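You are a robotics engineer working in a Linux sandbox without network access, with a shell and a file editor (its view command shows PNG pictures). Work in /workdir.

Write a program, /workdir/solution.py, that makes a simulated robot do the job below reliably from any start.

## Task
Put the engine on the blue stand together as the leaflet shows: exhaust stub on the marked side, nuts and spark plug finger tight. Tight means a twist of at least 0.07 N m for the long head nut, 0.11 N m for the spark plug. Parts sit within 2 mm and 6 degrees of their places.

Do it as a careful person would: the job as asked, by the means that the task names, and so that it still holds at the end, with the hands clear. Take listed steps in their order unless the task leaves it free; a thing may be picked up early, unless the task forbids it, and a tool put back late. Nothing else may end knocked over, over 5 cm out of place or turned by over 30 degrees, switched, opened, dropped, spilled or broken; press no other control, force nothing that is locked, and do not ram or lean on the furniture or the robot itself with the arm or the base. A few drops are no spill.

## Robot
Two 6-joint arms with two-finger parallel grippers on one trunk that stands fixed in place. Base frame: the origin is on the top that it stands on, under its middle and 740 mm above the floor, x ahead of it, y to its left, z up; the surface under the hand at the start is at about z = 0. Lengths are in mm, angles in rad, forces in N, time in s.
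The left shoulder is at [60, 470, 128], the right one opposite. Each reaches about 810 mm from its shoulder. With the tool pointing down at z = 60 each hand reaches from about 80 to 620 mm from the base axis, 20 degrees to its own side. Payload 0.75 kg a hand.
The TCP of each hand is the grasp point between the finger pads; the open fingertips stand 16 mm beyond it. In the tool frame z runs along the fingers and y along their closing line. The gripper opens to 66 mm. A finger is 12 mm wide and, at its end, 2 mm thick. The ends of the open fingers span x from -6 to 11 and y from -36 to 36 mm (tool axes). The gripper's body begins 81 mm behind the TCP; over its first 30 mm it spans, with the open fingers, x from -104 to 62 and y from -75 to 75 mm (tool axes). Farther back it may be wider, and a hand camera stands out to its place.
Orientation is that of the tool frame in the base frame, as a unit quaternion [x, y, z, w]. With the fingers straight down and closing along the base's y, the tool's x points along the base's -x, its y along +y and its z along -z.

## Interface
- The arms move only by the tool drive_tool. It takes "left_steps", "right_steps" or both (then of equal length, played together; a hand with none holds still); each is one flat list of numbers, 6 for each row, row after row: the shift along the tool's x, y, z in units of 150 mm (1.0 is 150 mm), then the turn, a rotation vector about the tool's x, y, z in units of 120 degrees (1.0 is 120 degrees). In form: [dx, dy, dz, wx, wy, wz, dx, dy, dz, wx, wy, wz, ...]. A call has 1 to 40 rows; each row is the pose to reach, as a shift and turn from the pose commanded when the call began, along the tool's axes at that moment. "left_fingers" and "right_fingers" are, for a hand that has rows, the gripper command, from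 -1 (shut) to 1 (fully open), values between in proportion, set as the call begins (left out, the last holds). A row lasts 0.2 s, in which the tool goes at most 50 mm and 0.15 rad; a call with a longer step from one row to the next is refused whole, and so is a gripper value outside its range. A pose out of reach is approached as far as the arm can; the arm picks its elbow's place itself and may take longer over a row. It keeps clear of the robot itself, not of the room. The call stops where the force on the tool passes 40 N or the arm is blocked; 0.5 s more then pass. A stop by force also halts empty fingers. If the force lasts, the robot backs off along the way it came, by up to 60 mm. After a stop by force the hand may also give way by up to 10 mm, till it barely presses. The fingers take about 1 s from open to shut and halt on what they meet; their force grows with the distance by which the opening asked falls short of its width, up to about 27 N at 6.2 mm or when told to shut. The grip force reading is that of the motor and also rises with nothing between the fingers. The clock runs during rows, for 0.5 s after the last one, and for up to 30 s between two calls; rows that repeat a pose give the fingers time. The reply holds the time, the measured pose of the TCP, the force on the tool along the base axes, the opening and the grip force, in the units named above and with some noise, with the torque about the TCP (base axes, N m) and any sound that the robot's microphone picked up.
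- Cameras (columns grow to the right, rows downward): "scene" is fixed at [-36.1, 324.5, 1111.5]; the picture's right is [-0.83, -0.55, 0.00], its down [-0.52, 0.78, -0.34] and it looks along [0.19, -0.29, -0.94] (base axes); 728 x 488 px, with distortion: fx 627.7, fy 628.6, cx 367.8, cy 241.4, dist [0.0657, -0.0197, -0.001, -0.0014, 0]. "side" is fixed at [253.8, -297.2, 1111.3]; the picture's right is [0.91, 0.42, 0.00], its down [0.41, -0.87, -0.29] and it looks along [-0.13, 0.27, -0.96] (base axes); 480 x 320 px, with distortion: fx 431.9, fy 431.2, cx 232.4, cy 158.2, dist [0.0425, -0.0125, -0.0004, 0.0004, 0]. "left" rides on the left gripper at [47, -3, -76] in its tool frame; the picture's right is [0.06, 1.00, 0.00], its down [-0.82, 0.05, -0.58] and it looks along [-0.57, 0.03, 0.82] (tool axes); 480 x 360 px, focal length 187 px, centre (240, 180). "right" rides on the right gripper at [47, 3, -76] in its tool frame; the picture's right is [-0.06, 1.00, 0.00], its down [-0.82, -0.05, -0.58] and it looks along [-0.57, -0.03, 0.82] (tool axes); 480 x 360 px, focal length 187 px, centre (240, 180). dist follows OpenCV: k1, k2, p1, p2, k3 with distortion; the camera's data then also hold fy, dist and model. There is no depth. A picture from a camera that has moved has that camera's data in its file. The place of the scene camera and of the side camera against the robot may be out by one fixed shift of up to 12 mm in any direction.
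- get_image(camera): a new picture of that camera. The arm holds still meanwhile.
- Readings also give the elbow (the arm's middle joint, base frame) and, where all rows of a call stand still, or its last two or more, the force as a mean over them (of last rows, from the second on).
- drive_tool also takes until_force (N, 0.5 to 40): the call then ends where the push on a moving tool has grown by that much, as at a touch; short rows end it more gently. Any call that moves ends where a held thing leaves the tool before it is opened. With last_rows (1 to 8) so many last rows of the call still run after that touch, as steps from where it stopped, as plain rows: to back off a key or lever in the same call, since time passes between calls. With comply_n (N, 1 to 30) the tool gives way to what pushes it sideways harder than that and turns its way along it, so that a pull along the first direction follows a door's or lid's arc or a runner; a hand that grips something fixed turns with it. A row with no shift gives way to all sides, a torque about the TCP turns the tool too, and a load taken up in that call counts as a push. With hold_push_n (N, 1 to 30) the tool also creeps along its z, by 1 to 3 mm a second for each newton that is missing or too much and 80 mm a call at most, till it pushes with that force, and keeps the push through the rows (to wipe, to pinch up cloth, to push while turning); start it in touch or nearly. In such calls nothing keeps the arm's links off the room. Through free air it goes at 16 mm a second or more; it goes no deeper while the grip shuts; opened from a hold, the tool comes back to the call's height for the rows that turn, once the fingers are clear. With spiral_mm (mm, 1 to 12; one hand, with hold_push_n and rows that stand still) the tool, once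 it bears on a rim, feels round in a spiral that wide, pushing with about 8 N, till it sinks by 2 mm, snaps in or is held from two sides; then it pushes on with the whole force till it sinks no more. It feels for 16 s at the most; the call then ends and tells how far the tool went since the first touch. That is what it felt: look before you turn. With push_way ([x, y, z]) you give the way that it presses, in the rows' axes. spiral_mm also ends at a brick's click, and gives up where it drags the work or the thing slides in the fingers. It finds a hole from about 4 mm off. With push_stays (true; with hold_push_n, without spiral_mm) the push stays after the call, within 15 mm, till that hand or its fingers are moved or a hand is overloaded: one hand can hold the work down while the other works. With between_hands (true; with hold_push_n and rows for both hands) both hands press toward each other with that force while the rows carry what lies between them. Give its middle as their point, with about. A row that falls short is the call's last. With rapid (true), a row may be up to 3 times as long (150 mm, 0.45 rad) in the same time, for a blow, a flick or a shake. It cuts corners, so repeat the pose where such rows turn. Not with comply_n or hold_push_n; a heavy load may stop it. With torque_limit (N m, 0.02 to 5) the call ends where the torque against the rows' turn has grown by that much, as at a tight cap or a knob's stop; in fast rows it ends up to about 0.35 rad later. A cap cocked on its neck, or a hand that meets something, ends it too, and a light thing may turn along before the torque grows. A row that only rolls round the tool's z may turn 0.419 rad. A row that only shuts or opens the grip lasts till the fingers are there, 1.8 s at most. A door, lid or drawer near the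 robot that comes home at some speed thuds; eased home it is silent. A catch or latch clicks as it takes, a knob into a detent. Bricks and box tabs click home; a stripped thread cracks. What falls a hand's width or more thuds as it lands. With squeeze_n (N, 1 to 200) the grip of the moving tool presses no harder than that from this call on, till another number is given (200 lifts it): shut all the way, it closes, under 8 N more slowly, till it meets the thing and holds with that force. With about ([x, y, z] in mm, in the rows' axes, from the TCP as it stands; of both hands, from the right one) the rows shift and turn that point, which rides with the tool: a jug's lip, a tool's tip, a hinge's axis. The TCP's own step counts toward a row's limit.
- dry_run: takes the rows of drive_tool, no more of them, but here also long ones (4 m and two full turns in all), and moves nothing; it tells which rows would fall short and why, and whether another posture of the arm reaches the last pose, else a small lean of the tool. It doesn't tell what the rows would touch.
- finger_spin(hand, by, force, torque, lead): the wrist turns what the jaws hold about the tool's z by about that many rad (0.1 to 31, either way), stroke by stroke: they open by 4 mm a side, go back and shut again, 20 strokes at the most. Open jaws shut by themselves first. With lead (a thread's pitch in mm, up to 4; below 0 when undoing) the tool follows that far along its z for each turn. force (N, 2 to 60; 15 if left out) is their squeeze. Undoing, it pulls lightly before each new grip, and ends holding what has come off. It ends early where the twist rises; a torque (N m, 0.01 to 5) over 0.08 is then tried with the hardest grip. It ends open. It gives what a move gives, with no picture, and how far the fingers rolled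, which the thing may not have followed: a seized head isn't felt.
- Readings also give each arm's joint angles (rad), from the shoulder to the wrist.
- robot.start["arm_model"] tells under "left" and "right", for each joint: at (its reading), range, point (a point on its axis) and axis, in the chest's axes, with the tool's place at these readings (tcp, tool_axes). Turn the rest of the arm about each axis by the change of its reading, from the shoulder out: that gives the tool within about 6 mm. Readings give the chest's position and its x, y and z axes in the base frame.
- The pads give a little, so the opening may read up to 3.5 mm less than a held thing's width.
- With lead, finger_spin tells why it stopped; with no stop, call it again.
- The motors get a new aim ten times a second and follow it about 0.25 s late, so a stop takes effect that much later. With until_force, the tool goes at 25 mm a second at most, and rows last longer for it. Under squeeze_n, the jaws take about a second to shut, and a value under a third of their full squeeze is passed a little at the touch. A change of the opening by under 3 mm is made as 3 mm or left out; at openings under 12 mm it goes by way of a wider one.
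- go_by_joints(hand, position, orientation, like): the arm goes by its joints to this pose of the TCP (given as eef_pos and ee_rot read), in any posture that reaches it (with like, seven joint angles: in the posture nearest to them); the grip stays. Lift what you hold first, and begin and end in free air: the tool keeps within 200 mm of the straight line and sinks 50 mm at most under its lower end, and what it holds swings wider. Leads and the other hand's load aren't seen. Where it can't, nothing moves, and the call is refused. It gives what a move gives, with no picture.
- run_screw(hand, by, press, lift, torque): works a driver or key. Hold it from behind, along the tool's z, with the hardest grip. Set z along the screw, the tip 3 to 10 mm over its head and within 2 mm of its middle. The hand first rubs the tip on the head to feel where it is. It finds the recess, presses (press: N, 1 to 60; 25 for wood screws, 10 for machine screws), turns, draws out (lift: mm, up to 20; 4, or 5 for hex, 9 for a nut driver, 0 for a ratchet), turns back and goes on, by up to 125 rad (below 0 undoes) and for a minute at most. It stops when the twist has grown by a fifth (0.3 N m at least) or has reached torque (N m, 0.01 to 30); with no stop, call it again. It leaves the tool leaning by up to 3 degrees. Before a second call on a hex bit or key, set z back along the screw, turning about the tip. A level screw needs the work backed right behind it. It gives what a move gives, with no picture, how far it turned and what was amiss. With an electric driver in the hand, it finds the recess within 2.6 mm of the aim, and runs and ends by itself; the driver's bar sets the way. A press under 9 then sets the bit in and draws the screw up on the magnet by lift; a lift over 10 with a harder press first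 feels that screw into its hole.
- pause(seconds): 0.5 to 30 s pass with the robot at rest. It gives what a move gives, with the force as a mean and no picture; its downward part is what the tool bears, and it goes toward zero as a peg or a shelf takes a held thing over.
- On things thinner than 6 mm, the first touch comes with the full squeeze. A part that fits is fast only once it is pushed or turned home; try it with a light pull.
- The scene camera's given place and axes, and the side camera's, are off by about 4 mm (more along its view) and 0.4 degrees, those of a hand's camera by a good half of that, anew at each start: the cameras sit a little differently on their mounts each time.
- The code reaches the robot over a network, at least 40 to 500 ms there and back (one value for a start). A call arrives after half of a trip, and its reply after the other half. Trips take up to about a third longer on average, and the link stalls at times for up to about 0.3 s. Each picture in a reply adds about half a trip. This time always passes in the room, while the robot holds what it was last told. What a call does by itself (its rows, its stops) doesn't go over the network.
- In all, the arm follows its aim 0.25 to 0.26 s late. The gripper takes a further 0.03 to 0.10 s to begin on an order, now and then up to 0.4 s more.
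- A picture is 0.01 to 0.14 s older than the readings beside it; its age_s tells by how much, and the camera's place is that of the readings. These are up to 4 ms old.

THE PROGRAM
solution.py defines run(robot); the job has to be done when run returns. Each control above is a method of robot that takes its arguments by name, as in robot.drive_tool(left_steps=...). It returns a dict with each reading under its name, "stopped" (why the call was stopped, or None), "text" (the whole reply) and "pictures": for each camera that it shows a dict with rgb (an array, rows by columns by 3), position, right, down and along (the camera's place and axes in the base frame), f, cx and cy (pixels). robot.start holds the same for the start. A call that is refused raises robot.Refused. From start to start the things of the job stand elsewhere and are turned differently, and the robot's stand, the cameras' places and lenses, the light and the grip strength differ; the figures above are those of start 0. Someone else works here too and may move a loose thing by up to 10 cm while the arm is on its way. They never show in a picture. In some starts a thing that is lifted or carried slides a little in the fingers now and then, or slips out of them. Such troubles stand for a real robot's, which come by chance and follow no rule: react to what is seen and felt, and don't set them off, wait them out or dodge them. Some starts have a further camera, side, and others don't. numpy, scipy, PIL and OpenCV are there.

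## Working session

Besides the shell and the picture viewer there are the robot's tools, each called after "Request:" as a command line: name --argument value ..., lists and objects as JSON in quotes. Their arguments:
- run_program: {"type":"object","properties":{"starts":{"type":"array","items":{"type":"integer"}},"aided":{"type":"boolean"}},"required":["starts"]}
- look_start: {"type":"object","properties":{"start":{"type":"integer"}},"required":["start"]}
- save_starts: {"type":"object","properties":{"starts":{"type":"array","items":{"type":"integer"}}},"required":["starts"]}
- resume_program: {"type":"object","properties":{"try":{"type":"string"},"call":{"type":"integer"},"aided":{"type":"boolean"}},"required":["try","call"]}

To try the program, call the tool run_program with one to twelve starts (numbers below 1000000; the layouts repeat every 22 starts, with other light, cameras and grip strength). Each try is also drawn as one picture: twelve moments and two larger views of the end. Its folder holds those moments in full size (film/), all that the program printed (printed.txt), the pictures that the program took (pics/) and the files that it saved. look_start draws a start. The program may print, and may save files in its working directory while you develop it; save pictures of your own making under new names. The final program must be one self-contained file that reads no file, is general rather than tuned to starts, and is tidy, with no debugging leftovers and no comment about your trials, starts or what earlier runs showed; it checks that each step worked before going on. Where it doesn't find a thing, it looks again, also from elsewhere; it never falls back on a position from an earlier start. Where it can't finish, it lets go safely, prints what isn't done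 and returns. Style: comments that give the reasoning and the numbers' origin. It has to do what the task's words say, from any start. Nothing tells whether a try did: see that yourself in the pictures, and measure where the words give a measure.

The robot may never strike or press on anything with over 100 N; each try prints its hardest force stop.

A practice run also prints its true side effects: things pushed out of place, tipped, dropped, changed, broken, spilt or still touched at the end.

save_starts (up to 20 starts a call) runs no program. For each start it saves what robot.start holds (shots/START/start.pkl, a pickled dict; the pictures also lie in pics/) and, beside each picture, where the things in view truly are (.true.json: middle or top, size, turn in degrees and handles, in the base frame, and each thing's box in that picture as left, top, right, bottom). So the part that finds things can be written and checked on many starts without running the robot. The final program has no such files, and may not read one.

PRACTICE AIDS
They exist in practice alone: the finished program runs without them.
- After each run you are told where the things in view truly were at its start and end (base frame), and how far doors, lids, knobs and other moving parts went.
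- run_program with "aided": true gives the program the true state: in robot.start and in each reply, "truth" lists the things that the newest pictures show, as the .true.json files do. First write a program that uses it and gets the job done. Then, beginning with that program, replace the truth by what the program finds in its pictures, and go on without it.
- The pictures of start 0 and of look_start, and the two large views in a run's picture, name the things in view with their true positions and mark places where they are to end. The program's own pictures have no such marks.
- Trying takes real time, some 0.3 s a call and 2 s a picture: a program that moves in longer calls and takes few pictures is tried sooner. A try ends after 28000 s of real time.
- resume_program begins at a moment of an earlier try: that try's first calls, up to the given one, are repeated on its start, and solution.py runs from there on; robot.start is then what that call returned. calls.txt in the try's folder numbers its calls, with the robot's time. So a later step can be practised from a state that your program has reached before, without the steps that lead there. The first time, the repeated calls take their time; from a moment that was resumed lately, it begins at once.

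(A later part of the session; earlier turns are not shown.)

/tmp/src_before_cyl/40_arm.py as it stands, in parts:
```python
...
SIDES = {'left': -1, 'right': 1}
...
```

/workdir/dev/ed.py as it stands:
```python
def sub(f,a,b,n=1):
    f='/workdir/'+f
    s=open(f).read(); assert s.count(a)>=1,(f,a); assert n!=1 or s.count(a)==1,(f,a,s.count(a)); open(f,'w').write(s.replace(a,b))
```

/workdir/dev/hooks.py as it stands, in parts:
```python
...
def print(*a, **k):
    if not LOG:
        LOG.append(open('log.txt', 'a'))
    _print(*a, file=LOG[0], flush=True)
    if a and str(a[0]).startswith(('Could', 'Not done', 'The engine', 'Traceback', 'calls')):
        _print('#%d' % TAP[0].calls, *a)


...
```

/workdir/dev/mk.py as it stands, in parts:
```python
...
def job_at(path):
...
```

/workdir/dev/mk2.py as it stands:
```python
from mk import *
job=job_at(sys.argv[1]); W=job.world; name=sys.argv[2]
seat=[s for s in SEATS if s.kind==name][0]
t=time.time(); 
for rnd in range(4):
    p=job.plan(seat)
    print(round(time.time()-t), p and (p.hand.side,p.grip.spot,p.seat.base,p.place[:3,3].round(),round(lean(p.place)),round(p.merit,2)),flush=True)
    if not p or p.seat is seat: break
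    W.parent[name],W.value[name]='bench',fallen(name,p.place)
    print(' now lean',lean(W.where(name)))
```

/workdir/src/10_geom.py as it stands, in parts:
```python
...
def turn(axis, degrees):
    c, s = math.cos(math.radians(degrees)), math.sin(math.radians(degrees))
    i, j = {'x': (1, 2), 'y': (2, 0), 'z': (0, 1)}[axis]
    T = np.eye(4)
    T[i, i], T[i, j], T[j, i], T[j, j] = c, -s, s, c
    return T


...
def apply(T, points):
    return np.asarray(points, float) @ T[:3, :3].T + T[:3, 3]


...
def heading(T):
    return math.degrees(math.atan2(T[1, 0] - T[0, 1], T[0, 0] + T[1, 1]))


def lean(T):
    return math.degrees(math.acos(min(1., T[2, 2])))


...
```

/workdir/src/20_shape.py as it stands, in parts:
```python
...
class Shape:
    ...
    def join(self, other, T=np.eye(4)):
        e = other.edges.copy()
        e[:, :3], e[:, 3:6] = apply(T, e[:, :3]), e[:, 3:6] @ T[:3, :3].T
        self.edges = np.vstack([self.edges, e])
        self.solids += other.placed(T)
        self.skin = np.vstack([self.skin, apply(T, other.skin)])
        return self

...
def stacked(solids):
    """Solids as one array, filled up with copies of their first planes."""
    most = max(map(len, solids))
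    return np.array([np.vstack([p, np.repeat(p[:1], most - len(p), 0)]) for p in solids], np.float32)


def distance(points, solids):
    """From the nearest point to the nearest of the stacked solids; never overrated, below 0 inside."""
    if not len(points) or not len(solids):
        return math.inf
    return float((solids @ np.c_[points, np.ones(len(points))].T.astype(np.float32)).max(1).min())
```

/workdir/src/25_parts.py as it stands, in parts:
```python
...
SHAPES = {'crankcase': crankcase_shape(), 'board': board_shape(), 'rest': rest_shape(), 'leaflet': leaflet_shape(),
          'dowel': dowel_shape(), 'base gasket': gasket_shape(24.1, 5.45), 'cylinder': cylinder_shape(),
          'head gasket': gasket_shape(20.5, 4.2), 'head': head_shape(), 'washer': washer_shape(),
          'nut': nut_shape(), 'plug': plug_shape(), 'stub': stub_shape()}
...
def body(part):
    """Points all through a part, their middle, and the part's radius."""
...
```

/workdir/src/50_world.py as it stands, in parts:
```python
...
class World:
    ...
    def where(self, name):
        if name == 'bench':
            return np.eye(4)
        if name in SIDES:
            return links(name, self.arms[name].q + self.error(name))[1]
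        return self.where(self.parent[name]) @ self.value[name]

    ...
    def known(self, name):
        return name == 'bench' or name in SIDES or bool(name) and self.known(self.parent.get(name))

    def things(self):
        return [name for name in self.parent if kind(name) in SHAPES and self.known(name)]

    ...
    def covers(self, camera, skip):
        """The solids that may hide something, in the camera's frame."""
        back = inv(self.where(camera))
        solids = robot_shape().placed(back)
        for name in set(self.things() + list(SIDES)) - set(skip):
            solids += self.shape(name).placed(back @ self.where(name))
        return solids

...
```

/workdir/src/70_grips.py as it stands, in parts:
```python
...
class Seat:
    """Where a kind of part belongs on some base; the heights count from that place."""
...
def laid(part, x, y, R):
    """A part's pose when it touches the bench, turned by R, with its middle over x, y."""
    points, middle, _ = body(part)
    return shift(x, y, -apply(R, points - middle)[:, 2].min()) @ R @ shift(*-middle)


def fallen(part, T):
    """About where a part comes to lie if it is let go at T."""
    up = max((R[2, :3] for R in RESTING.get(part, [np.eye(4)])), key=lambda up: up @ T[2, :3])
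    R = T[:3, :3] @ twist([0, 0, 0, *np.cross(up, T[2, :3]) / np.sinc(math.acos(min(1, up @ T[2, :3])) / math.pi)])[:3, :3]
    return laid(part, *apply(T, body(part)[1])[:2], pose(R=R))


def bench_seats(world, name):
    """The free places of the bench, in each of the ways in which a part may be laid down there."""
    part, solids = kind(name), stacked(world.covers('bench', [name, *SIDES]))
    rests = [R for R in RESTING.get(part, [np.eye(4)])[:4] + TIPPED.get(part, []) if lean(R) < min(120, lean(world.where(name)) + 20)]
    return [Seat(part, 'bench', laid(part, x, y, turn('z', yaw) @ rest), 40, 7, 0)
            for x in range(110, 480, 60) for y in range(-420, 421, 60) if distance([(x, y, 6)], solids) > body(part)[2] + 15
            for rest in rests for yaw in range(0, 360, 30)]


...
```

```bash
cd /workdir/dev; timeout 550 python3 mk.py ../runs/036_start326/mark_0143.pkl cylinder; cat ../src/72_blots.py | head -60; grep -n "RESTING" -A6 ../src/25_parts.py
```

```text
axes x [-0. -1. -0.] y [ 0.32  0.   -0.95] z [ 0.95 -0.01  0.32] mid [312. 193.  51.]
leaflet [461. 189.   0.] -90
head [273. 256.   0.] -68
crankcase [202. -79. 118.] 0
left (0, 0, -4) {'reach0': 11, 'up': 16, 'room0': 1} onward 0
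left (-22, 0, 48) {'ok': 13, 'reach0': 4, 'room0': 1} onward 0
left (0, 55.5, 35) {'reach0': 2, 'room0': 2} onward 0
left (0, 55.5, 42) {'up': 10} onward 0
left (0, 27.5, 78) {'room0': 30, 'reach0': 34, 'up': 4} onward 0
left (0, 33.0, 78) {'room0': 30, 'reach0': 38} onward 0
right (0, 0, -4) {'reach0': 12, 'up': 16} onward 0
right (-22, 0, 48) {'reach0': 18} onward 0
right (0, 55.5, 35) {'room0': 2, 'reach0': 2} onward 0
right (0, 55.5, 42) {'up': 10} onward 0
right (0, 27.5, 78) {'reach0': 64, 'up': 4} onward 0
right (0, 33.0, 78) {'reach0': 68} onward 0


# ------------------------------------------------------------------ a dropped part in the pictures

class Blot:
    """A patch of a part's colour in one picture."""

    def __init__(self, view, place, covers, part, pixels, spots):
        self.view, self.back, self.covers, self.part = view, inv(place), covers, part
        self.pixels, self.spot, self.eye = pixels[::1 + len(pixels) // 120], np.median(spots, 0), place[:3, 3]
        self.way = (self.spot - self.eye) / math.dist(self.spot, self.eye)
        self.reach = np.linalg.norm(pixels - pixels.mean(0), axis=1).max() * apply(self.back, self.spot)[2] / view.focal[0] / body(part)[2]
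        # In squares of the part's radius: a whole part covers between 0.6 and 2.
        self.area = ((apply(self.back, spots)[:, 2] / view.focal[0] / body(part)[2]) ** 2).sum()

    def passes(self, point):
        """How near the ray through the patch comes to a point."""
        return np.linalg.norm(np.cross(point - self.eye, self.way))

    def over(self, height):
        """The point of that ray which lies so far over the spot where it lands."""
        return self.spot + self.way * height / self.way[2]

    def slid(self, point, by):
        """A point, moved across the picture by some pixels."""
        seen = apply(self.back, point)
        return apply(inv(self.back), seen + np.r_[by / self.view.focal * seen[2], 0])

    def shown(self, T):
        return self.view.shown(apply(self.back @ T, body(self.part)[0]), self.covers)

    def misses(self, T, shown):
        """In mm, for the part at T: from its shown points to its paint, and from the patch to its points."""
        points, _, radius = body(self.part)
        X = apply(self.back @ T, points)
        uv, mm = self.view.project(X), X[:, 2].mean() / self.view.focal[0]
        # The points lie about a tenth of the radius apart.
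        return (sample(self.view.unpainted(PAINT[self.part]), uv[None])[0][shown] * mm,
                np.maximum(cKDTree(uv).query(self.pixels)[0] * mm - radius / 15, 0))


def fit_blots(blots, T, rounds):
    """Move a part from T till it covers the patches and no more; gives the pose and the share that agrees."""
    points, middle, radius = body(blots[0].part)
    # A small part's patches are too coarse to tell a tilt.
    steps, grain = spread(radius / 40, (1.5, 1.5, 1.5) if radius > 20 else (0, 0, 1.5)), 1 + radius / 30
    shown, level = [blot.shown(T) for blot in blots], min(blot.spot[2] for blot in blots)

    def moved(step):
        return pose(apply(T, middle)) @ twist(step) @ pose(-apply(T, middle)) @ T

    def misses(step):
        """The last one draws the part onto what the rays land on."""
        return [*(miss for blot, some in zip(blots, shown) for miss in blot.misses(moved(step), some)),
                np.array([apply(moved(step), points)[:, 2].min() - level]) / 3]

    for _ in range(rounds):
        groups = misses(np.zeros(6))
        miss = np.concatenate(groups)
        J = np.stack([np.concatenate(misses(step)) - miss for step in np.diag(steps)], 1)
274:RESTING = {'dowel': [np.eye(4), LYING], 'nut': [np.eye(4), LYING], 'plug': [LYING @ turn('z', 30)],
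275-           'cylinder': [np.eye(4), LYING, turn('y', -90), turn('x', -90), turn('x', 90), FLIPPED],
276-           'head': [np.eye(4), LYING, turn('x', 90), FLIPPED]}
277-
278-
279-@functools.lru_cache(maxsize=None)
280-def body(part):
```

```bash
cd /workdir/dev; cat > mk3.py <<'EOF'
from mk import *
job=job_at(sys.argv[1]); W=job.world; name=sys.argv[2]
seats=bench_seats(W,name); print(len(seats), lean(W.where(name)), W.parent[name], W.known(name), W.things())
print(sorted({tuple(apply(s.place,body(name)[1])[:2].round()) for s in seats}))
print(job.fitted.values(), job.homes.keys())
EOF
timeout 550 python3 mk3.py ../runs/036_start326/mark_0143.pkl cylinder; cat ../src/50_world.py
```

```text
384 71.39881336727711 bench True ['dowel 0', 'dowel 1', 'washer 2', 'washer 3', 'washer 4', 'washer 5', 'nut 6', 'nut 7', 'nut 8', 'nut 9', 'plug 10', 'base gasket', 'head gasket', 'crankcase', 'board', 'rest', 'cylinder', 'head', 'leaflet']
[(np.float64(410.0), np.float64(-180.0)), (np.float64(410.0), np.float64(-120.0)), (np.float64(470.0), np.float64(-420.0)), (np.float64(470.0), np.float64(-360.0)), (np.float64(470.0), np.float64(-300.0)), (np.float64(470.0), np.float64(-240.0)), (np.float64(470.0), np.float64(-180.0)), (np.float64(470.0), np.float64(-120.0))]
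dict_values(['dowel 0', 'dowel 1', 'base gasket']) dict_keys(['dowel 0', 'dowel 1', 'base gasket', 'cylinder'])


# ------------------------------------------------------------------ what is where

# The hand cameras in the tool frame: the mean of their given places over many pictures.
MOUNTS = {'left': twist([47.2, -2.8, -75.85, -.4896, -.4626, 1.4591]),
          'right': twist([47.2, 2.8, -75.85, -.4684, -.4975, 1.5748])}
# How far the joints stray from reading + offset (degrees): what a fit of many hand pictures leaves over.
PLAY = np.array([.06, .08, .08, .15, .15, .15])


def kind(name):
    return name.rstrip(' 0123456789')


class World:
    """One Kalman filter over all that is uncertain, fed with pictures.

    The readings miss the hand by several degrees, but by nearly constant
    offsets of the joints. So the filter holds these offsets, a small play that
    changes as the arm moves, the cameras' mounts, and the pose of each thing
    on what carries it: the bench, another thing or a hand.
    """

    def __init__(self, arms):
        self.arms = arms
        self.parent, self.value, self.slot = {}, {}, {}
        self.cov = np.zeros((0, 0))
        self.last_q = {side: arm.q for side, arm in arms.items()}
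        for side in arms:
            self.put(side + ' offset', None, np.zeros(6), [.6, .6, .6, 2.6, 2.6, 2.6])
            self.put(side + ' play', None, np.zeros(6), PLAY)
            self.put(side + ' camera', side, MOUNTS[side], spread((1.2, 1.2, 4), .25))

    def put(self, name, parent, value, sigma):
        """Start an estimate anew."""
        if name not in self.slot:
            self.slot[name] = slice(len(self.cov), len(self.cov) + 6)
            self.cov = np.pad(self.cov, (0, 6))
        self.parent[name], self.value[name] = parent, value
        self.cov[self.slot[name]] = self.cov[:, self.slot[name]] = 0
        self.loosen(name, sigma)

    def loosen(self, name, sigma):
        ways = sigma if np.ndim(sigma) == 2 else np.diag(sigma)
        self.cov[self.slot[name], self.slot[name]] += ways @ ways.T

    def hand_over(self, name, parent, sigma):
        self.put(name, parent, inv(self.where(parent)) @ self.where(name), sigma)

    def forget(self, name):
        self.parent[name] = None

    def follow(self):
        """The play is renewed within about 15 degrees of a joint's travel."""
        for side, arm in self.arms.items():
            keep, s = math.exp(-.02 - abs(arm.q - self.last_q[side]).max() / 15), self.slot[side + ' play']
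            self.value[side + ' play'] = self.value[side + ' play'] * keep
            self.cov[s] *= keep
            self.cov[:, s] *= keep
            self.loosen(side + ' play', PLAY * math.sqrt(1 - keep ** 2))
            self.last_q[side] = arm.q

    def error(self, side):
        return self.value[side + ' offset'] + self.value[side + ' play']

    def where(self, name):
        if name == 'bench':
            return np.eye(4)
        if name in SIDES:
            return links(name, self.arms[name].q + self.error(name))[1]
        return self.where(self.parent[name]) @ self.value[name]

    def reading_for(self, side, T):
        """What the joints read when the tool truly is at T."""
        return joints(side, T) - self.error(side)

    def chain(self, name):
        if name in SIDES:
            return [name + ' offset', name + ' play']
        return [] if name == 'bench' else [name] + self.chain(self.parent[name])

    def known(self, name):
        return name == 'bench' or name in SIDES or bool(name) and self.known(self.parent.get(name))

    def things(self):
        return [name for name in self.parent if kind(name) in SHAPES and self.known(name)]

    def carried_by(self, name):
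        return [n for n, parent in self.parent.items() if parent == name and kind(n) in SHAPES]

    def shape(self, name, others=()):
        """The shape of a thing or gripper in its own frame, joined with some that it carries."""
        own = gripper_shape(self.arms[name].width) if name in SIDES else SHAPES[kind(name)]
        if name in TUMBLED and self.known(name) and lean(self.where(name)) > 30:
            own = TUMBLED[name]
        whole = Shape(brass=own.brass).join(own)
        for other in others:
            whole.join(SHAPES[kind(other)], self.value[other])
        return whole

    def covers(self, camera, skip):
        """The solids that may hide something, in the camera's frame."""
        back = inv(self.where(camera))
        solids = robot_shape().placed(back)
        for name in set(self.things() + list(SIDES)) - set(skip):
            solids += self.shape(name).placed(back @ self.where(name))
        return solids

    def landmarks(self):
        """What is fixed or fitted, and large enough to tell where a hand is."""
        return ['crankcase'] + [name for name in ('cylinder', 'head') if self.parent.get(name) == 'crankcase']

    def height(self, name, points):
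        """How far the lowest of some points lies over what is beneath it, the named thing aside."""
        solids, lows = self.covers('bench', [name, *SIDES]), []
        for x, y, z in points:
            # Start 4 mm up, since a point may be believed a little too deep.
            under = depth(np.array([(0, 0, -1.)]), [planes @ shift(x, y, z + 4) for planes in solids])[0]
            lows.append(min(z, under - 4))
        return min(lows)

    def nudge(self, name, step):
        old = self.value[name]
        self.value[name] = old + step if old.ndim == 1 else old @ twist(step)
        return old

    def expect(self, camera, name):
        """A thing's pose in a camera, and its derivative by the filter's state."""
        T = inv(self.where(camera)) @ self.where(name)
        H = np.zeros((6, len(self.cov)))
        for key in set(self.chain(camera)) ^ set(self.chain(name)):
            for k, step in enumerate(np.eye(6) * 1e-5):
                old = self.nudge(key, step)
                H[:, self.slot[key].start + k] = untwist(inv(T) @ inv(self.where(camera)) @ self.where(name)) / 1e-5
                self.value[key] = old
        return T, H

    def see(self, view, camera, name, others=(), least=.4, jump=None):
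        """Look for a thing (as one with others) where it should be, and take in what shows.

        Gives the share of its edges that were found; under least, nothing is taken in.
        jump is the spread of a larger move that the thing may have made.
        """
        shape, covers = self.shape(name, others), self.covers(camera, [name, *others])
        prior, H = self.expect(camera, name)

        def fit():
            # The last term stands for the errors of the shape itself, which more pictures don't remove.
            cov = H @ self.cov @ H.T + np.diag(spread(.1, .1) ** 2)
            return (*view.find(shape, prior, cov, covers), cov)

        T, share, info, cov = fit()
        if jump is not None and share < .55:
            before = self.cov.copy()
            self.loosen(name, jump)
            # Mere freedom gains up to 0.1 on other things' edges; a true jump gains 0.2 or more.
            if (wide := fit())[1] > max(least + .05, share + .15):
                T, share, info, cov = wide
            else:
                self.cov = before
        if share >= least:
            gain = self.cov @ H.T @ np.linalg.inv(cov)
            step = gain @ untwist(inv(prior) @ T)
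            for key, s in self.slot.items():
                self.nudge(key, step[s])
            self.cov -= gain @ (cov - np.linalg.inv(info)) @ gain.T
            self.cov = (self.cov + self.cov.T) / 2
        return share


# The bench stands in a corner of the room, and the robot may stand at its very end: keep 10 mm off the
# nearest that the walls can then be.
RIGHT_WALL, BACK_WALL = -578., 570.


class Room:
    """The room for one arm to move in, as the world is believed to be now."""

    def __init__(self, world, side, width, skip=(), laden=True):
        self.world, self.side = world, side
        self.hand = camera_shape().join(gripper_shape(width))
        held = world.carried_by(side)
        self.laden = laden and bool(held)
        for name in held if laden else ():
            self.hand.join(SHAPES[kind(name)], world.value[name])
        self.hand_solids = stacked(self.hand.solids)
        scene = Shape().join(robot_shape())
        for name in set(world.things() + list(SIDES)) - {side, *held, *skip}:
            scene.join(world.shape(name), world.where(name))
        self.solids, self.skin = stacked(scene.solids), scene.skin

    def around(self, T):
        """Clearance of the gripper, and what it holds, at the true tool pose T."""
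        middle = apply(T, (0, 0, -80))
        solids = self.solids[(self.solids @ np.r_[middle, 1]).max(1) < 200]
        near = self.skin[np.linalg.norm(self.skin - middle, axis=1) < 200]
        own = apply(T, self.hand.skin)
        walls = min(own[:, 2].min(), own[:, 1].min() - RIGHT_WALL, BACK_WALL - own[:, 0].max())
        return min(walls, distance(own, solids), distance(apply(inv(T), near), self.hand_solids))

    def at(self, q):
        """Clearance of the hand, the forearm (30 mm from its axis) and the upper arm's knee at joint readings q."""
        q = q + self.world.error(self.side)
        elbow, tool = links(self.side, q)
        forearm = apply(elbow, np.linspace((0, 0, 0), (FOREARM, 0, 0), 10))
        knee = apply(elbow @ turn('y', 90 - q[2]), (-60, 0, 0))
        # The knee is 70 mm wide and stands out by 15 mm. A third of the usual margins will do for it.
        corner = knee[1] - 35 * abs(math.cos(math.radians(q[0]))) - 15 * abs(math.sin(math.radians(q[0])))
        return min(self.around(tool), distance(forearm, self.solids) - 30, 3 * (corner - RIGHT_WALL))

    def route(self, a, b, margin=22.):
        """Rows from a to b that keep the margin (near the ends, what can be had there), or None.

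        Straight lines in joint angles never pass a limit. Detours lift the arm at shoulder or elbow.
        """
        ends = [(links(self.side, q)[1], self.at(q)) for q in (a, b)]

        def clear(path):
            for q in paced(self.side, path, 14, 5):
                T = links(self.side, q)[1]
                if self.at(q) < min([margin] + [min(room, .6 * room) - .5 + .1 * gap(T, end)[0] for end, room in ends]):
                    return False
            return True

        def lifted(q, mm):
            up = joints(self.side, shift(0, 0, mm) @ links(self.side, q)[1])
            return np.clip(up if slack(up) > 0 else q - np.array([0, mm / 8, 0, 0, 0, 0]), LOWEST, HIGHEST)

        def cost(path):
            """The joints' travel and, since a load may slip, the height that it would fall from."""
            travel = np.abs(np.diff(path, axis=0) * (2, 2, 2, 1, 1, 1)).max(1).sum()
            return travel + (np.mean([links(self.side, q)[1][2, 3] for q in paced(self.side, path)]) if self.laden else 0)

        chance = np.random.default_rng(0)
        lifts = (0, 20, 45, 75, 110, 150, 200, 280)
        paths = [[a, b]] + [[a, lifted(a, i), lifted(b, j), b] for i in lifts for j in lifts]
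        for _ in range(150):
            up, down = lifted(a, chance.uniform(0, 150)), lifted(b, chance.uniform(0, 150))
            between = (up + down) / 2 + chance.normal((-10, -10, -10, 0, 0, 0), (15, 15, 15, 15, 15, 40))
            paths.append([a, up, np.clip(between, LOWEST, HIGHEST), down, b])
        paths.sort(key=cost)
        return next((paced(self.side, path) for path in paths if clear(path)), None)
```

```bash
cd /workdir/dev; cat > mk3.py <<'EOF'
from mk import *
job=job_at(sys.argv[1]); W=job.world; name=sys.argv[2]
for n in W.things():
    if W.parent[n]=='bench': print(n,W.where(n)[:3,3].round(),round(heading(W.where(n))))
solids=stacked(W.covers('bench',[name,*SIDES])); print(body(name)[2], len(body(name)[0]), len(SHAPES[name].skin), solids.shape)
print('    ',' '.join('%4d'%y for y in range(540,-481,-30)))
for x in range(470,-20,-30): print('%4d'%x,' '.join('%4d'%distance([(x,y,6)],solids) for y in range(540,-481,-30)))
print(job.homes['cylinder'].place[:3,3])
EOF
timeout 550 python3 mk3.py ../runs/036_start326/mark_0143.pkl cylinder; grep -n "def distance" -B2 -A14 ../src/20_shape.py; sed -n 270,290p ../src/25_parts.py
```

```text
crankcase [202. -79. 118.] 0
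board [ 276. -384.   -0.] -80
rest [ 64. 202.   0.] -100
cylinder [276. 193.  34.] -90
head [273. 256.   0.] -68
leaflet [461. 189.   0.] -90
73.12318373812782 620 100 (70, 18, 4)
      540  510  480  450  420  390  360  330  300  270  240  210  180  150  120   90   60   30    0  -30  -60  -90 -120 -150 -180 -210 -240 -270 -300 -330 -360 -390 -420 -450 -480
 470  140  110   80   50   20   -5   -5   -5   -5   -5   -5   -5   -5   -5   -5   -5   -5   -5   -5    9   39   69   99  129  147  142  136  131  126  121  115  110  105   99   94
 440  140  110   80   50   20   -5   -5   -5   -5   -5   -5   -5   -5   -5   -5   -5   -5   -5   -5    9   39   69   99  123  117  112  107  102   96   91   86   80   75   70   64
 410  140  110   80   50   20   -5   -5   -5   -5   -5   -5   -5   -5   -5   -5   -5   -5   -5   -5    9   39   69   98   98   88   83   77   72   67   61   56   51   46   40   35
 380  140  110   80   50   20   -5   -5   -5   -5   -5   -5   -5   -5   -5   -5   -5   -5   -5   -5    9   39   68   68   68   67   53   48   43   37   32   27   21   16   11   10
 350  140  110   80   50   20   16   16   16   16   16   15   15   15   15   15   14   14   14   14   14   38   38   38   38   37   56   26   13    8    2   -2   -5   -5   -5    5
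 320  139  109   79   49   45   44   44   26   13    2   -1   24   43   43   43   43   42   33    8    8    8    8    8    8   26   56   32    2   -5   -5   -5   -5   -5   -5    0
 290  126  109   79   73   73   73   56   28    0   -2   -2   13   41   69   71   71   63   33    3    1   -6   -6   -2    1   26   56   37    7   -5   -5   -5   -5   -5   -5   -5
 260   96   96   96   96   96   95   67   39   11   -2   -2    2   30   59   86   93   63   33    3    1   -6   -6   -2    1   26   56   42   13   -5   -5   -5   -5   -5   -5   -5
 230   69   66   66   66   66   72   78   50   22   -2    0   11   28   47   75   93   63   33    3    1   -6   -6   -2    1   26   56   48   18   -5   -5   -5   -5   -5   -5   -5
 200   41   36   36   36   36   45   58   61   34   18   28   39   51   62   73   93   63   33    3    1    1    1    1    1   26   56   53   23   -5   -5   -5   -4    0    5   11
 170   13    6    6    6    6   17   37   44   44   46   55   60   66   71   77   82   64   34    4    1    1    1    1    1   25   55   58   29    8   14   19   17    6    6    6
 140   -6   -6   -6   -6   -6   -5   17   39   15   20   26   31   36   42   47   53   58   34    4    1    1    1    1    1   25   55   63   34   38   43   17   -5   -6   -6   -6
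 110   -6   -6   -6   -6   -6   -6    6   34    4   -5   -3    1    7   12   18   23   31   34   31   31   31   31   31   31   32   55   69   62   66   36    6   -6   -6   -6   -6
  80   -6   -6   -6   -6   -6   -6    6   28    0   -5   -5   -5   -5   -5   -5    7   36   38   32   38   51   61   61   61   62   62   85   92   66   36    6   -6   -6   -6   -6
  50   -6   -6   -6   -6   -6   -6    6   23   -5   -5   -5   -5   -5   -5   -5   12   30   10    2   10   30   55   82   91   92   92   92   96   66   36    6   -6   -6   -6   -6
  20   -6   -6   -6   -6   -6   -6    6   24   18   13    7    2   -2   -5   -5   18   15   -6   -6   -6   15   43   72  102  122  122  122   96   66   36    6   -6   -6   -6   -6
 -10   -6   -6   -6   -6   -6   -6   13   41   48   42   37   32   26   21   15   23   12   -6   -6   -6   12   42   72  102  132  152  126   96   69   41   13   -6   -6   -6   -6
[210.45905283 148.21605532   0.21974363]
115-
116-
117:def distance(points, solids):
118-    """From the nearest point to the nearest of the stacked solids; never overrated, below 0 inside."""
119-    if not len(points) or not len(solids):
120-        return math.inf
121-    return float((solids @ np.c_[points, np.ones(len(points))].T.astype(np.float32)).max(1).min())
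PAINT = {'dowel': 'brass', 'nut': 'brass', 'base gasket': 'green', 'head gasket': 'copper',
         'cylinder': 'grey', 'head': 'grey', 'washer': 'black', 'plug': 'grey'}
# The ways in which each part can come to rest on a level, upright first; gaskets and washers only lie flat.
LYING, FLIPPED = turn('y', 90), turn('y', 180)
RESTING = {'dowel': [np.eye(4), LYING], 'nut': [np.eye(4), LYING], 'plug': [LYING @ turn('z', 30)],
           'cylinder': [np.eye(4), LYING, turn('y', -90), turn('x', -90), turn('x', 90), FLIPPED],
           'head': [np.eye(4), LYING, turn('x', 90), FLIPPED]}


@functools.lru_cache(maxsize=None)
def body(part):
    """Points all through a part, their middle, and the part's radius."""
    shape = SHAPES[part]
    points, low, high = shape.skin, shape.skin.min(0), shape.skin.max(0)
    if shape.solids:
        grid = np.array(list(itertools.product(*np.linspace(low, high, 10).T)))
        points = np.array([point for point in grid if distance([point], stacked(shape.solids)) < .4])
    return points, (low + high) / 2, float(np.linalg.norm(high - low) / 2)
```

```bash
cd /workdir; cat > /tmp/e.py <<'EOF'
from ed import sub
sub('src/70_grips.py', """    return [Seat(part, 'bench', laid(part, x, y, turn('z', yaw) @ rest), 40, 7, 0)
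            for x in range(110, 480, 60) for y in range(-420, 421, 60) if distance([(x, y, 6)], solids) > body(part)[2] + 15
            for rest in rests for yaw in range(0, 360, 30)]
""", """    places = [laid(part, x, y, turn('z', yaw) @ rest) for x in range(110, 480, 60) for y in range(-420, 421, 60)
              if distance([(x, y, 6)], solids) > .6 * body(part)[2] + 15 for rest in rests for yaw in range(0, 360, 30)]
    return [Seat(part, 'bench', T, 40, 7, 0) for T in places
            if min(distance(apply(U, SHAPES[part].skin), solids) for U in (T, fallen(part, T))) > 12]
""")
EOF
PYTHONPATH=dev python3 /tmp/e.py; cd dev; timeout 550 python3 mk2.py ../runs/036_start326/mark_0143.pkl cylinder
```

```text
5 ('left', (-22, 0, 48), 'bench', array([290., 115.,   0.]), 0, np.float64(-2.78))
 now lean 0.0
5 ('left', (0, 33, 78), 'crankcase', array([  0.,   0., -10.]), 0, np.float64(2.49))
```

```bash
cd /workdir/dev; cat off2.py; sed -n 1,30p plans.py; cat full.py; cat hooks.py; cat build.py
```

```text
# blind run through the whole flow: every look succeeds (or fails at random), parts are where believed
from off import *
import off,random
g=off.g; random.seed(int(sys.argv[2]) if len(sys.argv)>2 else 0); P=float(sys.argv[3]) if len(sys.argv)>3 else 0
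real=g['World'].see
def see(self,view,camera,name,others=(),**kw):
    if g['TAP'][0].calls==0: return real(self,view,camera,name,others,**kw)
    return .1 if random.random()<P and g["TAP"][0].calls>30 and name not in STANDING else .8
g['World'].see=see
F=g['Fitting']; take=F.take; CUR=[0]
def t(self): CUR[0]=self.grip.width-1; return take(self)
F.take=t
dt=Fake.drive_tool
def drive_tool(s,**kw):
    for h in SIDES:
        if kw.get(h+'_fingers')==-1: kw[h+'_fingers']=CUR[0]/33-1
    r=dt(s,**kw) if not any(h+'_steps' in kw and not np.reshape(kw[h+'_steps'],(-1,6))[:,:5].any() and np.any(kw[h+'_steps']) for h in SIDES) else roll(s,**kw)
    return r
def roll(s,**kw):
    for h in SIDES:
        if h+'_steps' in kw:
            a=kw[h+'_steps'][-1]*120; s.cmd[h]=s.cmd[h]@turn('z',a); T=links(h,joints(h,s.cmd[h])+np.array([0,.7,.5,0,0,0]))[1]
            s.r[h+'_eef_pos']=T[:3,3]; s.r[h+'_ee_rot']=Rotation.from_matrix(T[:3,:3]).as_quat()
    return dict(s.r,text='')
Fake.drive_tool=drive_tool
g['Screwing'].tighten=lambda self:(self.wedges and (self.square_up(),print('SQ',lean(self.slant),self.askew(),self.hand.tool()[2,1])),self.centre(pad=3.5),.2)[2]
os.makedirs('/tmp/off',exist_ok=True); os.chdir('/tmp/off'); g['run'](Fake(int(sys.argv[1])))
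from dbg import *
import time,io,contextlib
globals().update(load())
SUR=pickle.load(open('/workdir/dev/surveys.pkl','rb'))
def job_of(i):
    class R: start=pickle.load(open(f'/workdir/shots/{i}/start.pkl','rb'))
    job=Job(R); S=SUR[i%22]
    for k in('parent','value','slot','cov'): setattr(job.world,k,S[k].copy())
    return job
if __name__=='__main__':
  for i in map(int,sys.argv[1:]):
    t0=time.process_time(); job=job_of(i)
    W=job.world; line='%2d '%i+' '.join('MISSING '+n for n in STANDING if not W.known(n))
    for step in STEPS:
        for seat in step:
            waiting=[n for n in W.things() if kind(n)==seat.kind and W.parent[n]!='crankcase']
            P=max((p for h in job.hands.values() for n in waiting for g in GRIPS[seat.kind] for p in Planner(h,n,seat,g).plans()),key=lambda p:p.merit,default=None)
            if P is None: line+=' |%s NONE'%seat.kind[:6]; n=waiting[0]; W.put(n,'crankcase',seat.place,spread(1,1)); job.fitted[seat]=n; continue
            line+=' |%s %s %.1f t%.0f d%.0f'%(seat.kind[:1],P.hand.side[0],P.merit,math.degrees(math.asin(P.hold[2,0])),P.drop)
            W.put(P.name,'crankcase',shift(0,0,seat.loose)@P.place,spread(1,1)); job.fitted[seat]=P.name
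            if seat.kind=='dowel':
                bv=P.hand.best_views(P.name); line+=' v%d'%len(bv)
        for seat in step:
            if seat.kind in THREADS:
                try:
                    s=Screwing(W,job.hands.values(),job.fitted[seat],seat); line+=' |S %s %.0f %d'%(s.hand.side[0],lean(s.slant),s.last-s.first)
                except Trouble: line+=' |S NONE'
                W.put(job.fitted[seat],'crankcase',seat.place,spread(1,1))
    print(line,'%.0fs'%(time.process_time()-t0),flush=True)
_run = run
_stock = Job.take_stock
def take_stock(self, trouble):
    print('== trouble', repr(trouble), 'call', TAP[0].calls, ''.join(traceback.format_tb(trouble.__traceback__)[-3:]))
    for c in ['scene'] + [s for s, h in self.hands.items() if h.away()]:
        TAP[0].get_image(camera=c)
    return _stock(self, trouble)
Job.take_stock = take_stock
if 'BLOB' in globals():
    _Job = Job
    def main(robot):
        global Job
        job = resumed(robot, BLOB)
        job.scout.survey = lambda: None
        Job = lambda robot: job
        _run(robot)
    run = wrapped(main)
else:
    run = wrapped(_run)


# ---- development hooks
import pickle, resource, os, time, traceback, zlib
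np.set_printoptions(suppress=True, linewidth=220, precision=2)
T0 = time.time()
CAP = 5400
_print = print
LOG = []
def print(*a, **k):
    if not LOG:
        LOG.append(open('log.txt', 'a'))
    _print(*a, file=LOG[0], flush=True)
    if a and str(a[0]).startswith(('Could', 'Not done', 'The engine', 'Traceback', 'calls')):
        _print('#%d' % TAP[0].calls, *a)


class Tap:
    def __init__(s, robot, calls=0):
        s._r, s.start, s.Refused, s.calls, s.t, s.log = robot, robot.start, robot.Refused, calls, 0, []

    def __getattr__(s, name):
        f = getattr(s._r, name)
        def g(**kw):
            if time.time() - T0 > CAP:
                raise KeyboardInterrupt
            r = f(**kw)
            s.calls += 1
            s.t = r.get('time_s', s.t)
            s.log.append((s.calls, name, kw, {k: v for k, v in r.items() if k != 'pictures'}))
            if r.get('stopped') or any(w in r['text'] for w in ('sound', 'reach', 'hear', 'thud', 'click', 'crack')):
                print('   #%d %s:' % (s.calls, name), {k: v for k, v in kw.items() if 'steps' not in k}, r.get('stopped'), '|', ' '.join(l for l in r['text'].split('\n') if not l.startswith(('left_', 'right_', 'chest', 'stopped', 'time_s')) and 'joints allow' not in l)[:400])
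            return r
        return g


def state(job_or_world):
    w = getattr(job_or_world, 'world', job_or_world)
    return dict(parent=dict(w.parent), value={k: v.copy() for k, v in w.value.items()}, slot=dict(w.slot), cov=w.cov.copy(), last_q=dict(w.last_q),
                arms={s: {k: (v.copy() if hasattr(v, 'copy') else v) for k, v in vars(a).items() if k not in ('robot', 'reply')} for s, a in w.arms.items()})


def restore(w, st):
    for k in ('parent', 'value', 'slot', 'cov', 'last_q'):
        setattr(w, k, st[k])
    for s, a in w.arms.items():
        old = dict(st['arms'][s])
        if old['doubt'].shape != (18, 18):
            old = {k: old[k] for k in ('q', 'aim', 'way', 'width', 'sag', 'friction')}
        vars(a).update(old)


TAP = [None]
LOOKS = []
def flush_looks():
    with open('looks.pkl', 'ab') as f:
        while LOOKS:
            f.write(pickle.dumps(LOOKS.pop(0)))

_see = World.see
def see(self, view, camera, name, others=(), **kw):
    before = inv(self.where(camera)) @ self.where(name)
    if not LOOKS or getattr(view, 'rec', None) is not LOOKS[-1]:
        flush_looks()
        st = state(self); st['cov'] = st['cov'].astype(np.float32)
        view.call = getattr(view, 'call', TAP[0].calls)
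        view.rec = dict(call=view.call, sum=int(view.rgb.sum()), camera=camera, before=st, focal=view.focal, centre=view.centre, dist=view.dist, seen=[])
        LOOKS.append(view.rec)
    share = _see(self, view, camera, name, others, **kw)
    after = inv(self.where(camera)) @ self.where(name)
    view.rec['seen'].append((name, list(others), share))
    view.rec['after'] = {k: v.copy() for k, v in self.value.items()}, dict(self.parent)
    if name not in SIDES or share < .6:
        d = untwist(inv(before) @ after) / spread(1, 1)
        print('   #%d see %s %s%s %.2f moved %s' % (TAP[0].calls, camera[0], name, '+' * bool(others), share, d))
    return share
World.see = see

_drive = Arm.drive
def drive(self, rows, *a, **kw):
    q0 = self.q
    r = _drive(self, rows, *a, **kw)
    A, B, C = (links(self.side, q)[1] for q in (q0, rows[-1], self.q))
    print('   #%d t%.0f %s n%d by %s miss %s dq %s F %s' % (TAP[0].calls, TAP[0].t, self.side[0], len(rows), B[:3, 3] - A[:3, 3], C[:3, 3] - B[:3, 3], self.q - rows[-1], self.force))
    return r
Arm.drive = drive

_fingers = Arm.fingers
def fingers(self, width, *a, **kw):
    A = links(self.side, self.q)[1]
    r = _fingers(self, width, *a, **kw)
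    print('   #%d t%.0f %s fingers %.1f -> %.1f force %.1f moved %s' % (TAP[0].calls, TAP[0].t, self.side[0], width, self.width, self.reply[self.side + '_grasp_force'], links(self.side, self.q)[1][:3, 3] - A[:3, 3]))
    return r
Arm.fingers = fingers


SEATS = [seat for step in STEPS for seat in step]


def mark(job, label):
    print('== mark', label, 'call', TAP[0].calls, 't', TAP[0].t, 'real %.0f cpu %.0f' % (time.time() - T0, time.process_time()), time.strftime('%H:%M:%S'), flush=True)
    own = dict(calibrated=job.calibrated, fitted={SEATS.index(s): n for s, n in job.fitted.items()}, tight=[SEATS.index(s) for s in job.tight], shares=job.scout.shares, fixed=job.scout.fixed,
               lost=job.lost, old={n: dataclasses.astuple(h) for n, h in job.homes.items()})
    st = state(job); st['cov'] = st['cov'].astype(np.float64)
    pickle.dump(dict(state=st, calls=TAP[0].calls, own=own, homes={s: h.home for s, h in job.hands.items()},
                     pictures={s: TAP[0].start['pictures'][s] for s in SIDES}), open('mark_%04d.pkl' % TAP[0].calls, 'wb'))
    pickle.dump(TAP[0].log, open('calls.pkl', 'wb'))


def resumed(robot, blob):
    import base64
    m = pickle.loads(zlib.decompress(base64.b64decode(blob)))
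    TAP[0].calls = m['calls']
    robot.start = dict(m['base'], pictures=m['pictures'])
    job = Job(robot)
    restore(job.world, m['state'])
    own = m['own']
    job.calibrated, job.fitted, job.tight = own['calibrated'], {SEATS[k]: n for k, n in own['fitted'].items()}, {SEATS[k] for k in own['tight']}
    job.scout.shares, job.scout.fixed = own['shares'], own['fixed']
    w = job.world
    job.lost = own.get('lost') or {n: w.where('crankcase')[:2, 3] + 1 for n, p in w.parent.items() if p is None and kind(n) in GRIPS}
    job.homes = {n: Seat(*h) for n, h in own.get('old', {}).items()}
    for k, (part, T) in enumerate(ON_BOARD):
        job.homes.setdefault(f'{part} {k}', Seat(part, 'board', T, 30 + 7.5 * (part == 'plug'), 5 + 7.5 * (part == 'plug'), 0))
    for s, h in job.hands.items():
        h.home = m['homes'][s]
    return job


def marked(name):
    f = getattr(Job, name)
    def g(self, what):
        mark(self, '%s %s' % (name, '%s %d' % (what.kind, SEATS.index(what)) if isinstance(what, Seat) else getattr(what, 'side', what)))
        return f(self, what)
    setattr(Job, name, g)
for _name in ('fit', 'screw', 'calibrate', 'find'):
    marked(_name)


def wrapped(main):
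    def run(robot):
        TAP[0] = Tap(robot)
        try:
            main(TAP[0])
        except BaseException:
            print(traceback.format_exc())
        print('calls', TAP[0].calls, 'robot s', TAP[0].t, 'real s %.0f' % (time.time() - T0), 'cpu %.0f' % time.process_time(), 'rss', resource.getrusage(0).ru_maxrss // 1024)
        flush_looks()
        pickle.dump(TAP[0].log, open('calls.pkl', 'wb'))
    return run
"""build.py [final | exp.py [mark.pkl]]"""
import sys,glob,pickle,zlib,base64
src=''.join(open(f).read() for f in sorted(glob.glob('/workdir/src/*.py')))
if sys.argv[1]!='final':
    src+=open('/workdir/dev/hooks.py').read()
    if len(sys.argv)>2:
        m=pickle.load(open(sys.argv[2],'rb')); b=pickle.load(open('/workdir/shots/0/start.pkl','rb')); b.pop('pictures'); m['base']=b
        src+='\nBLOB=%r\n'%base64.b64encode(zlib.compress(pickle.dumps(m))).decode()
        print('resume at call',m['calls'])
    src+='\n'+open(sys.argv[1]).read()
open('/workdir/solution.py','w').write(src)
compile(src,'solution.py','exec')
```

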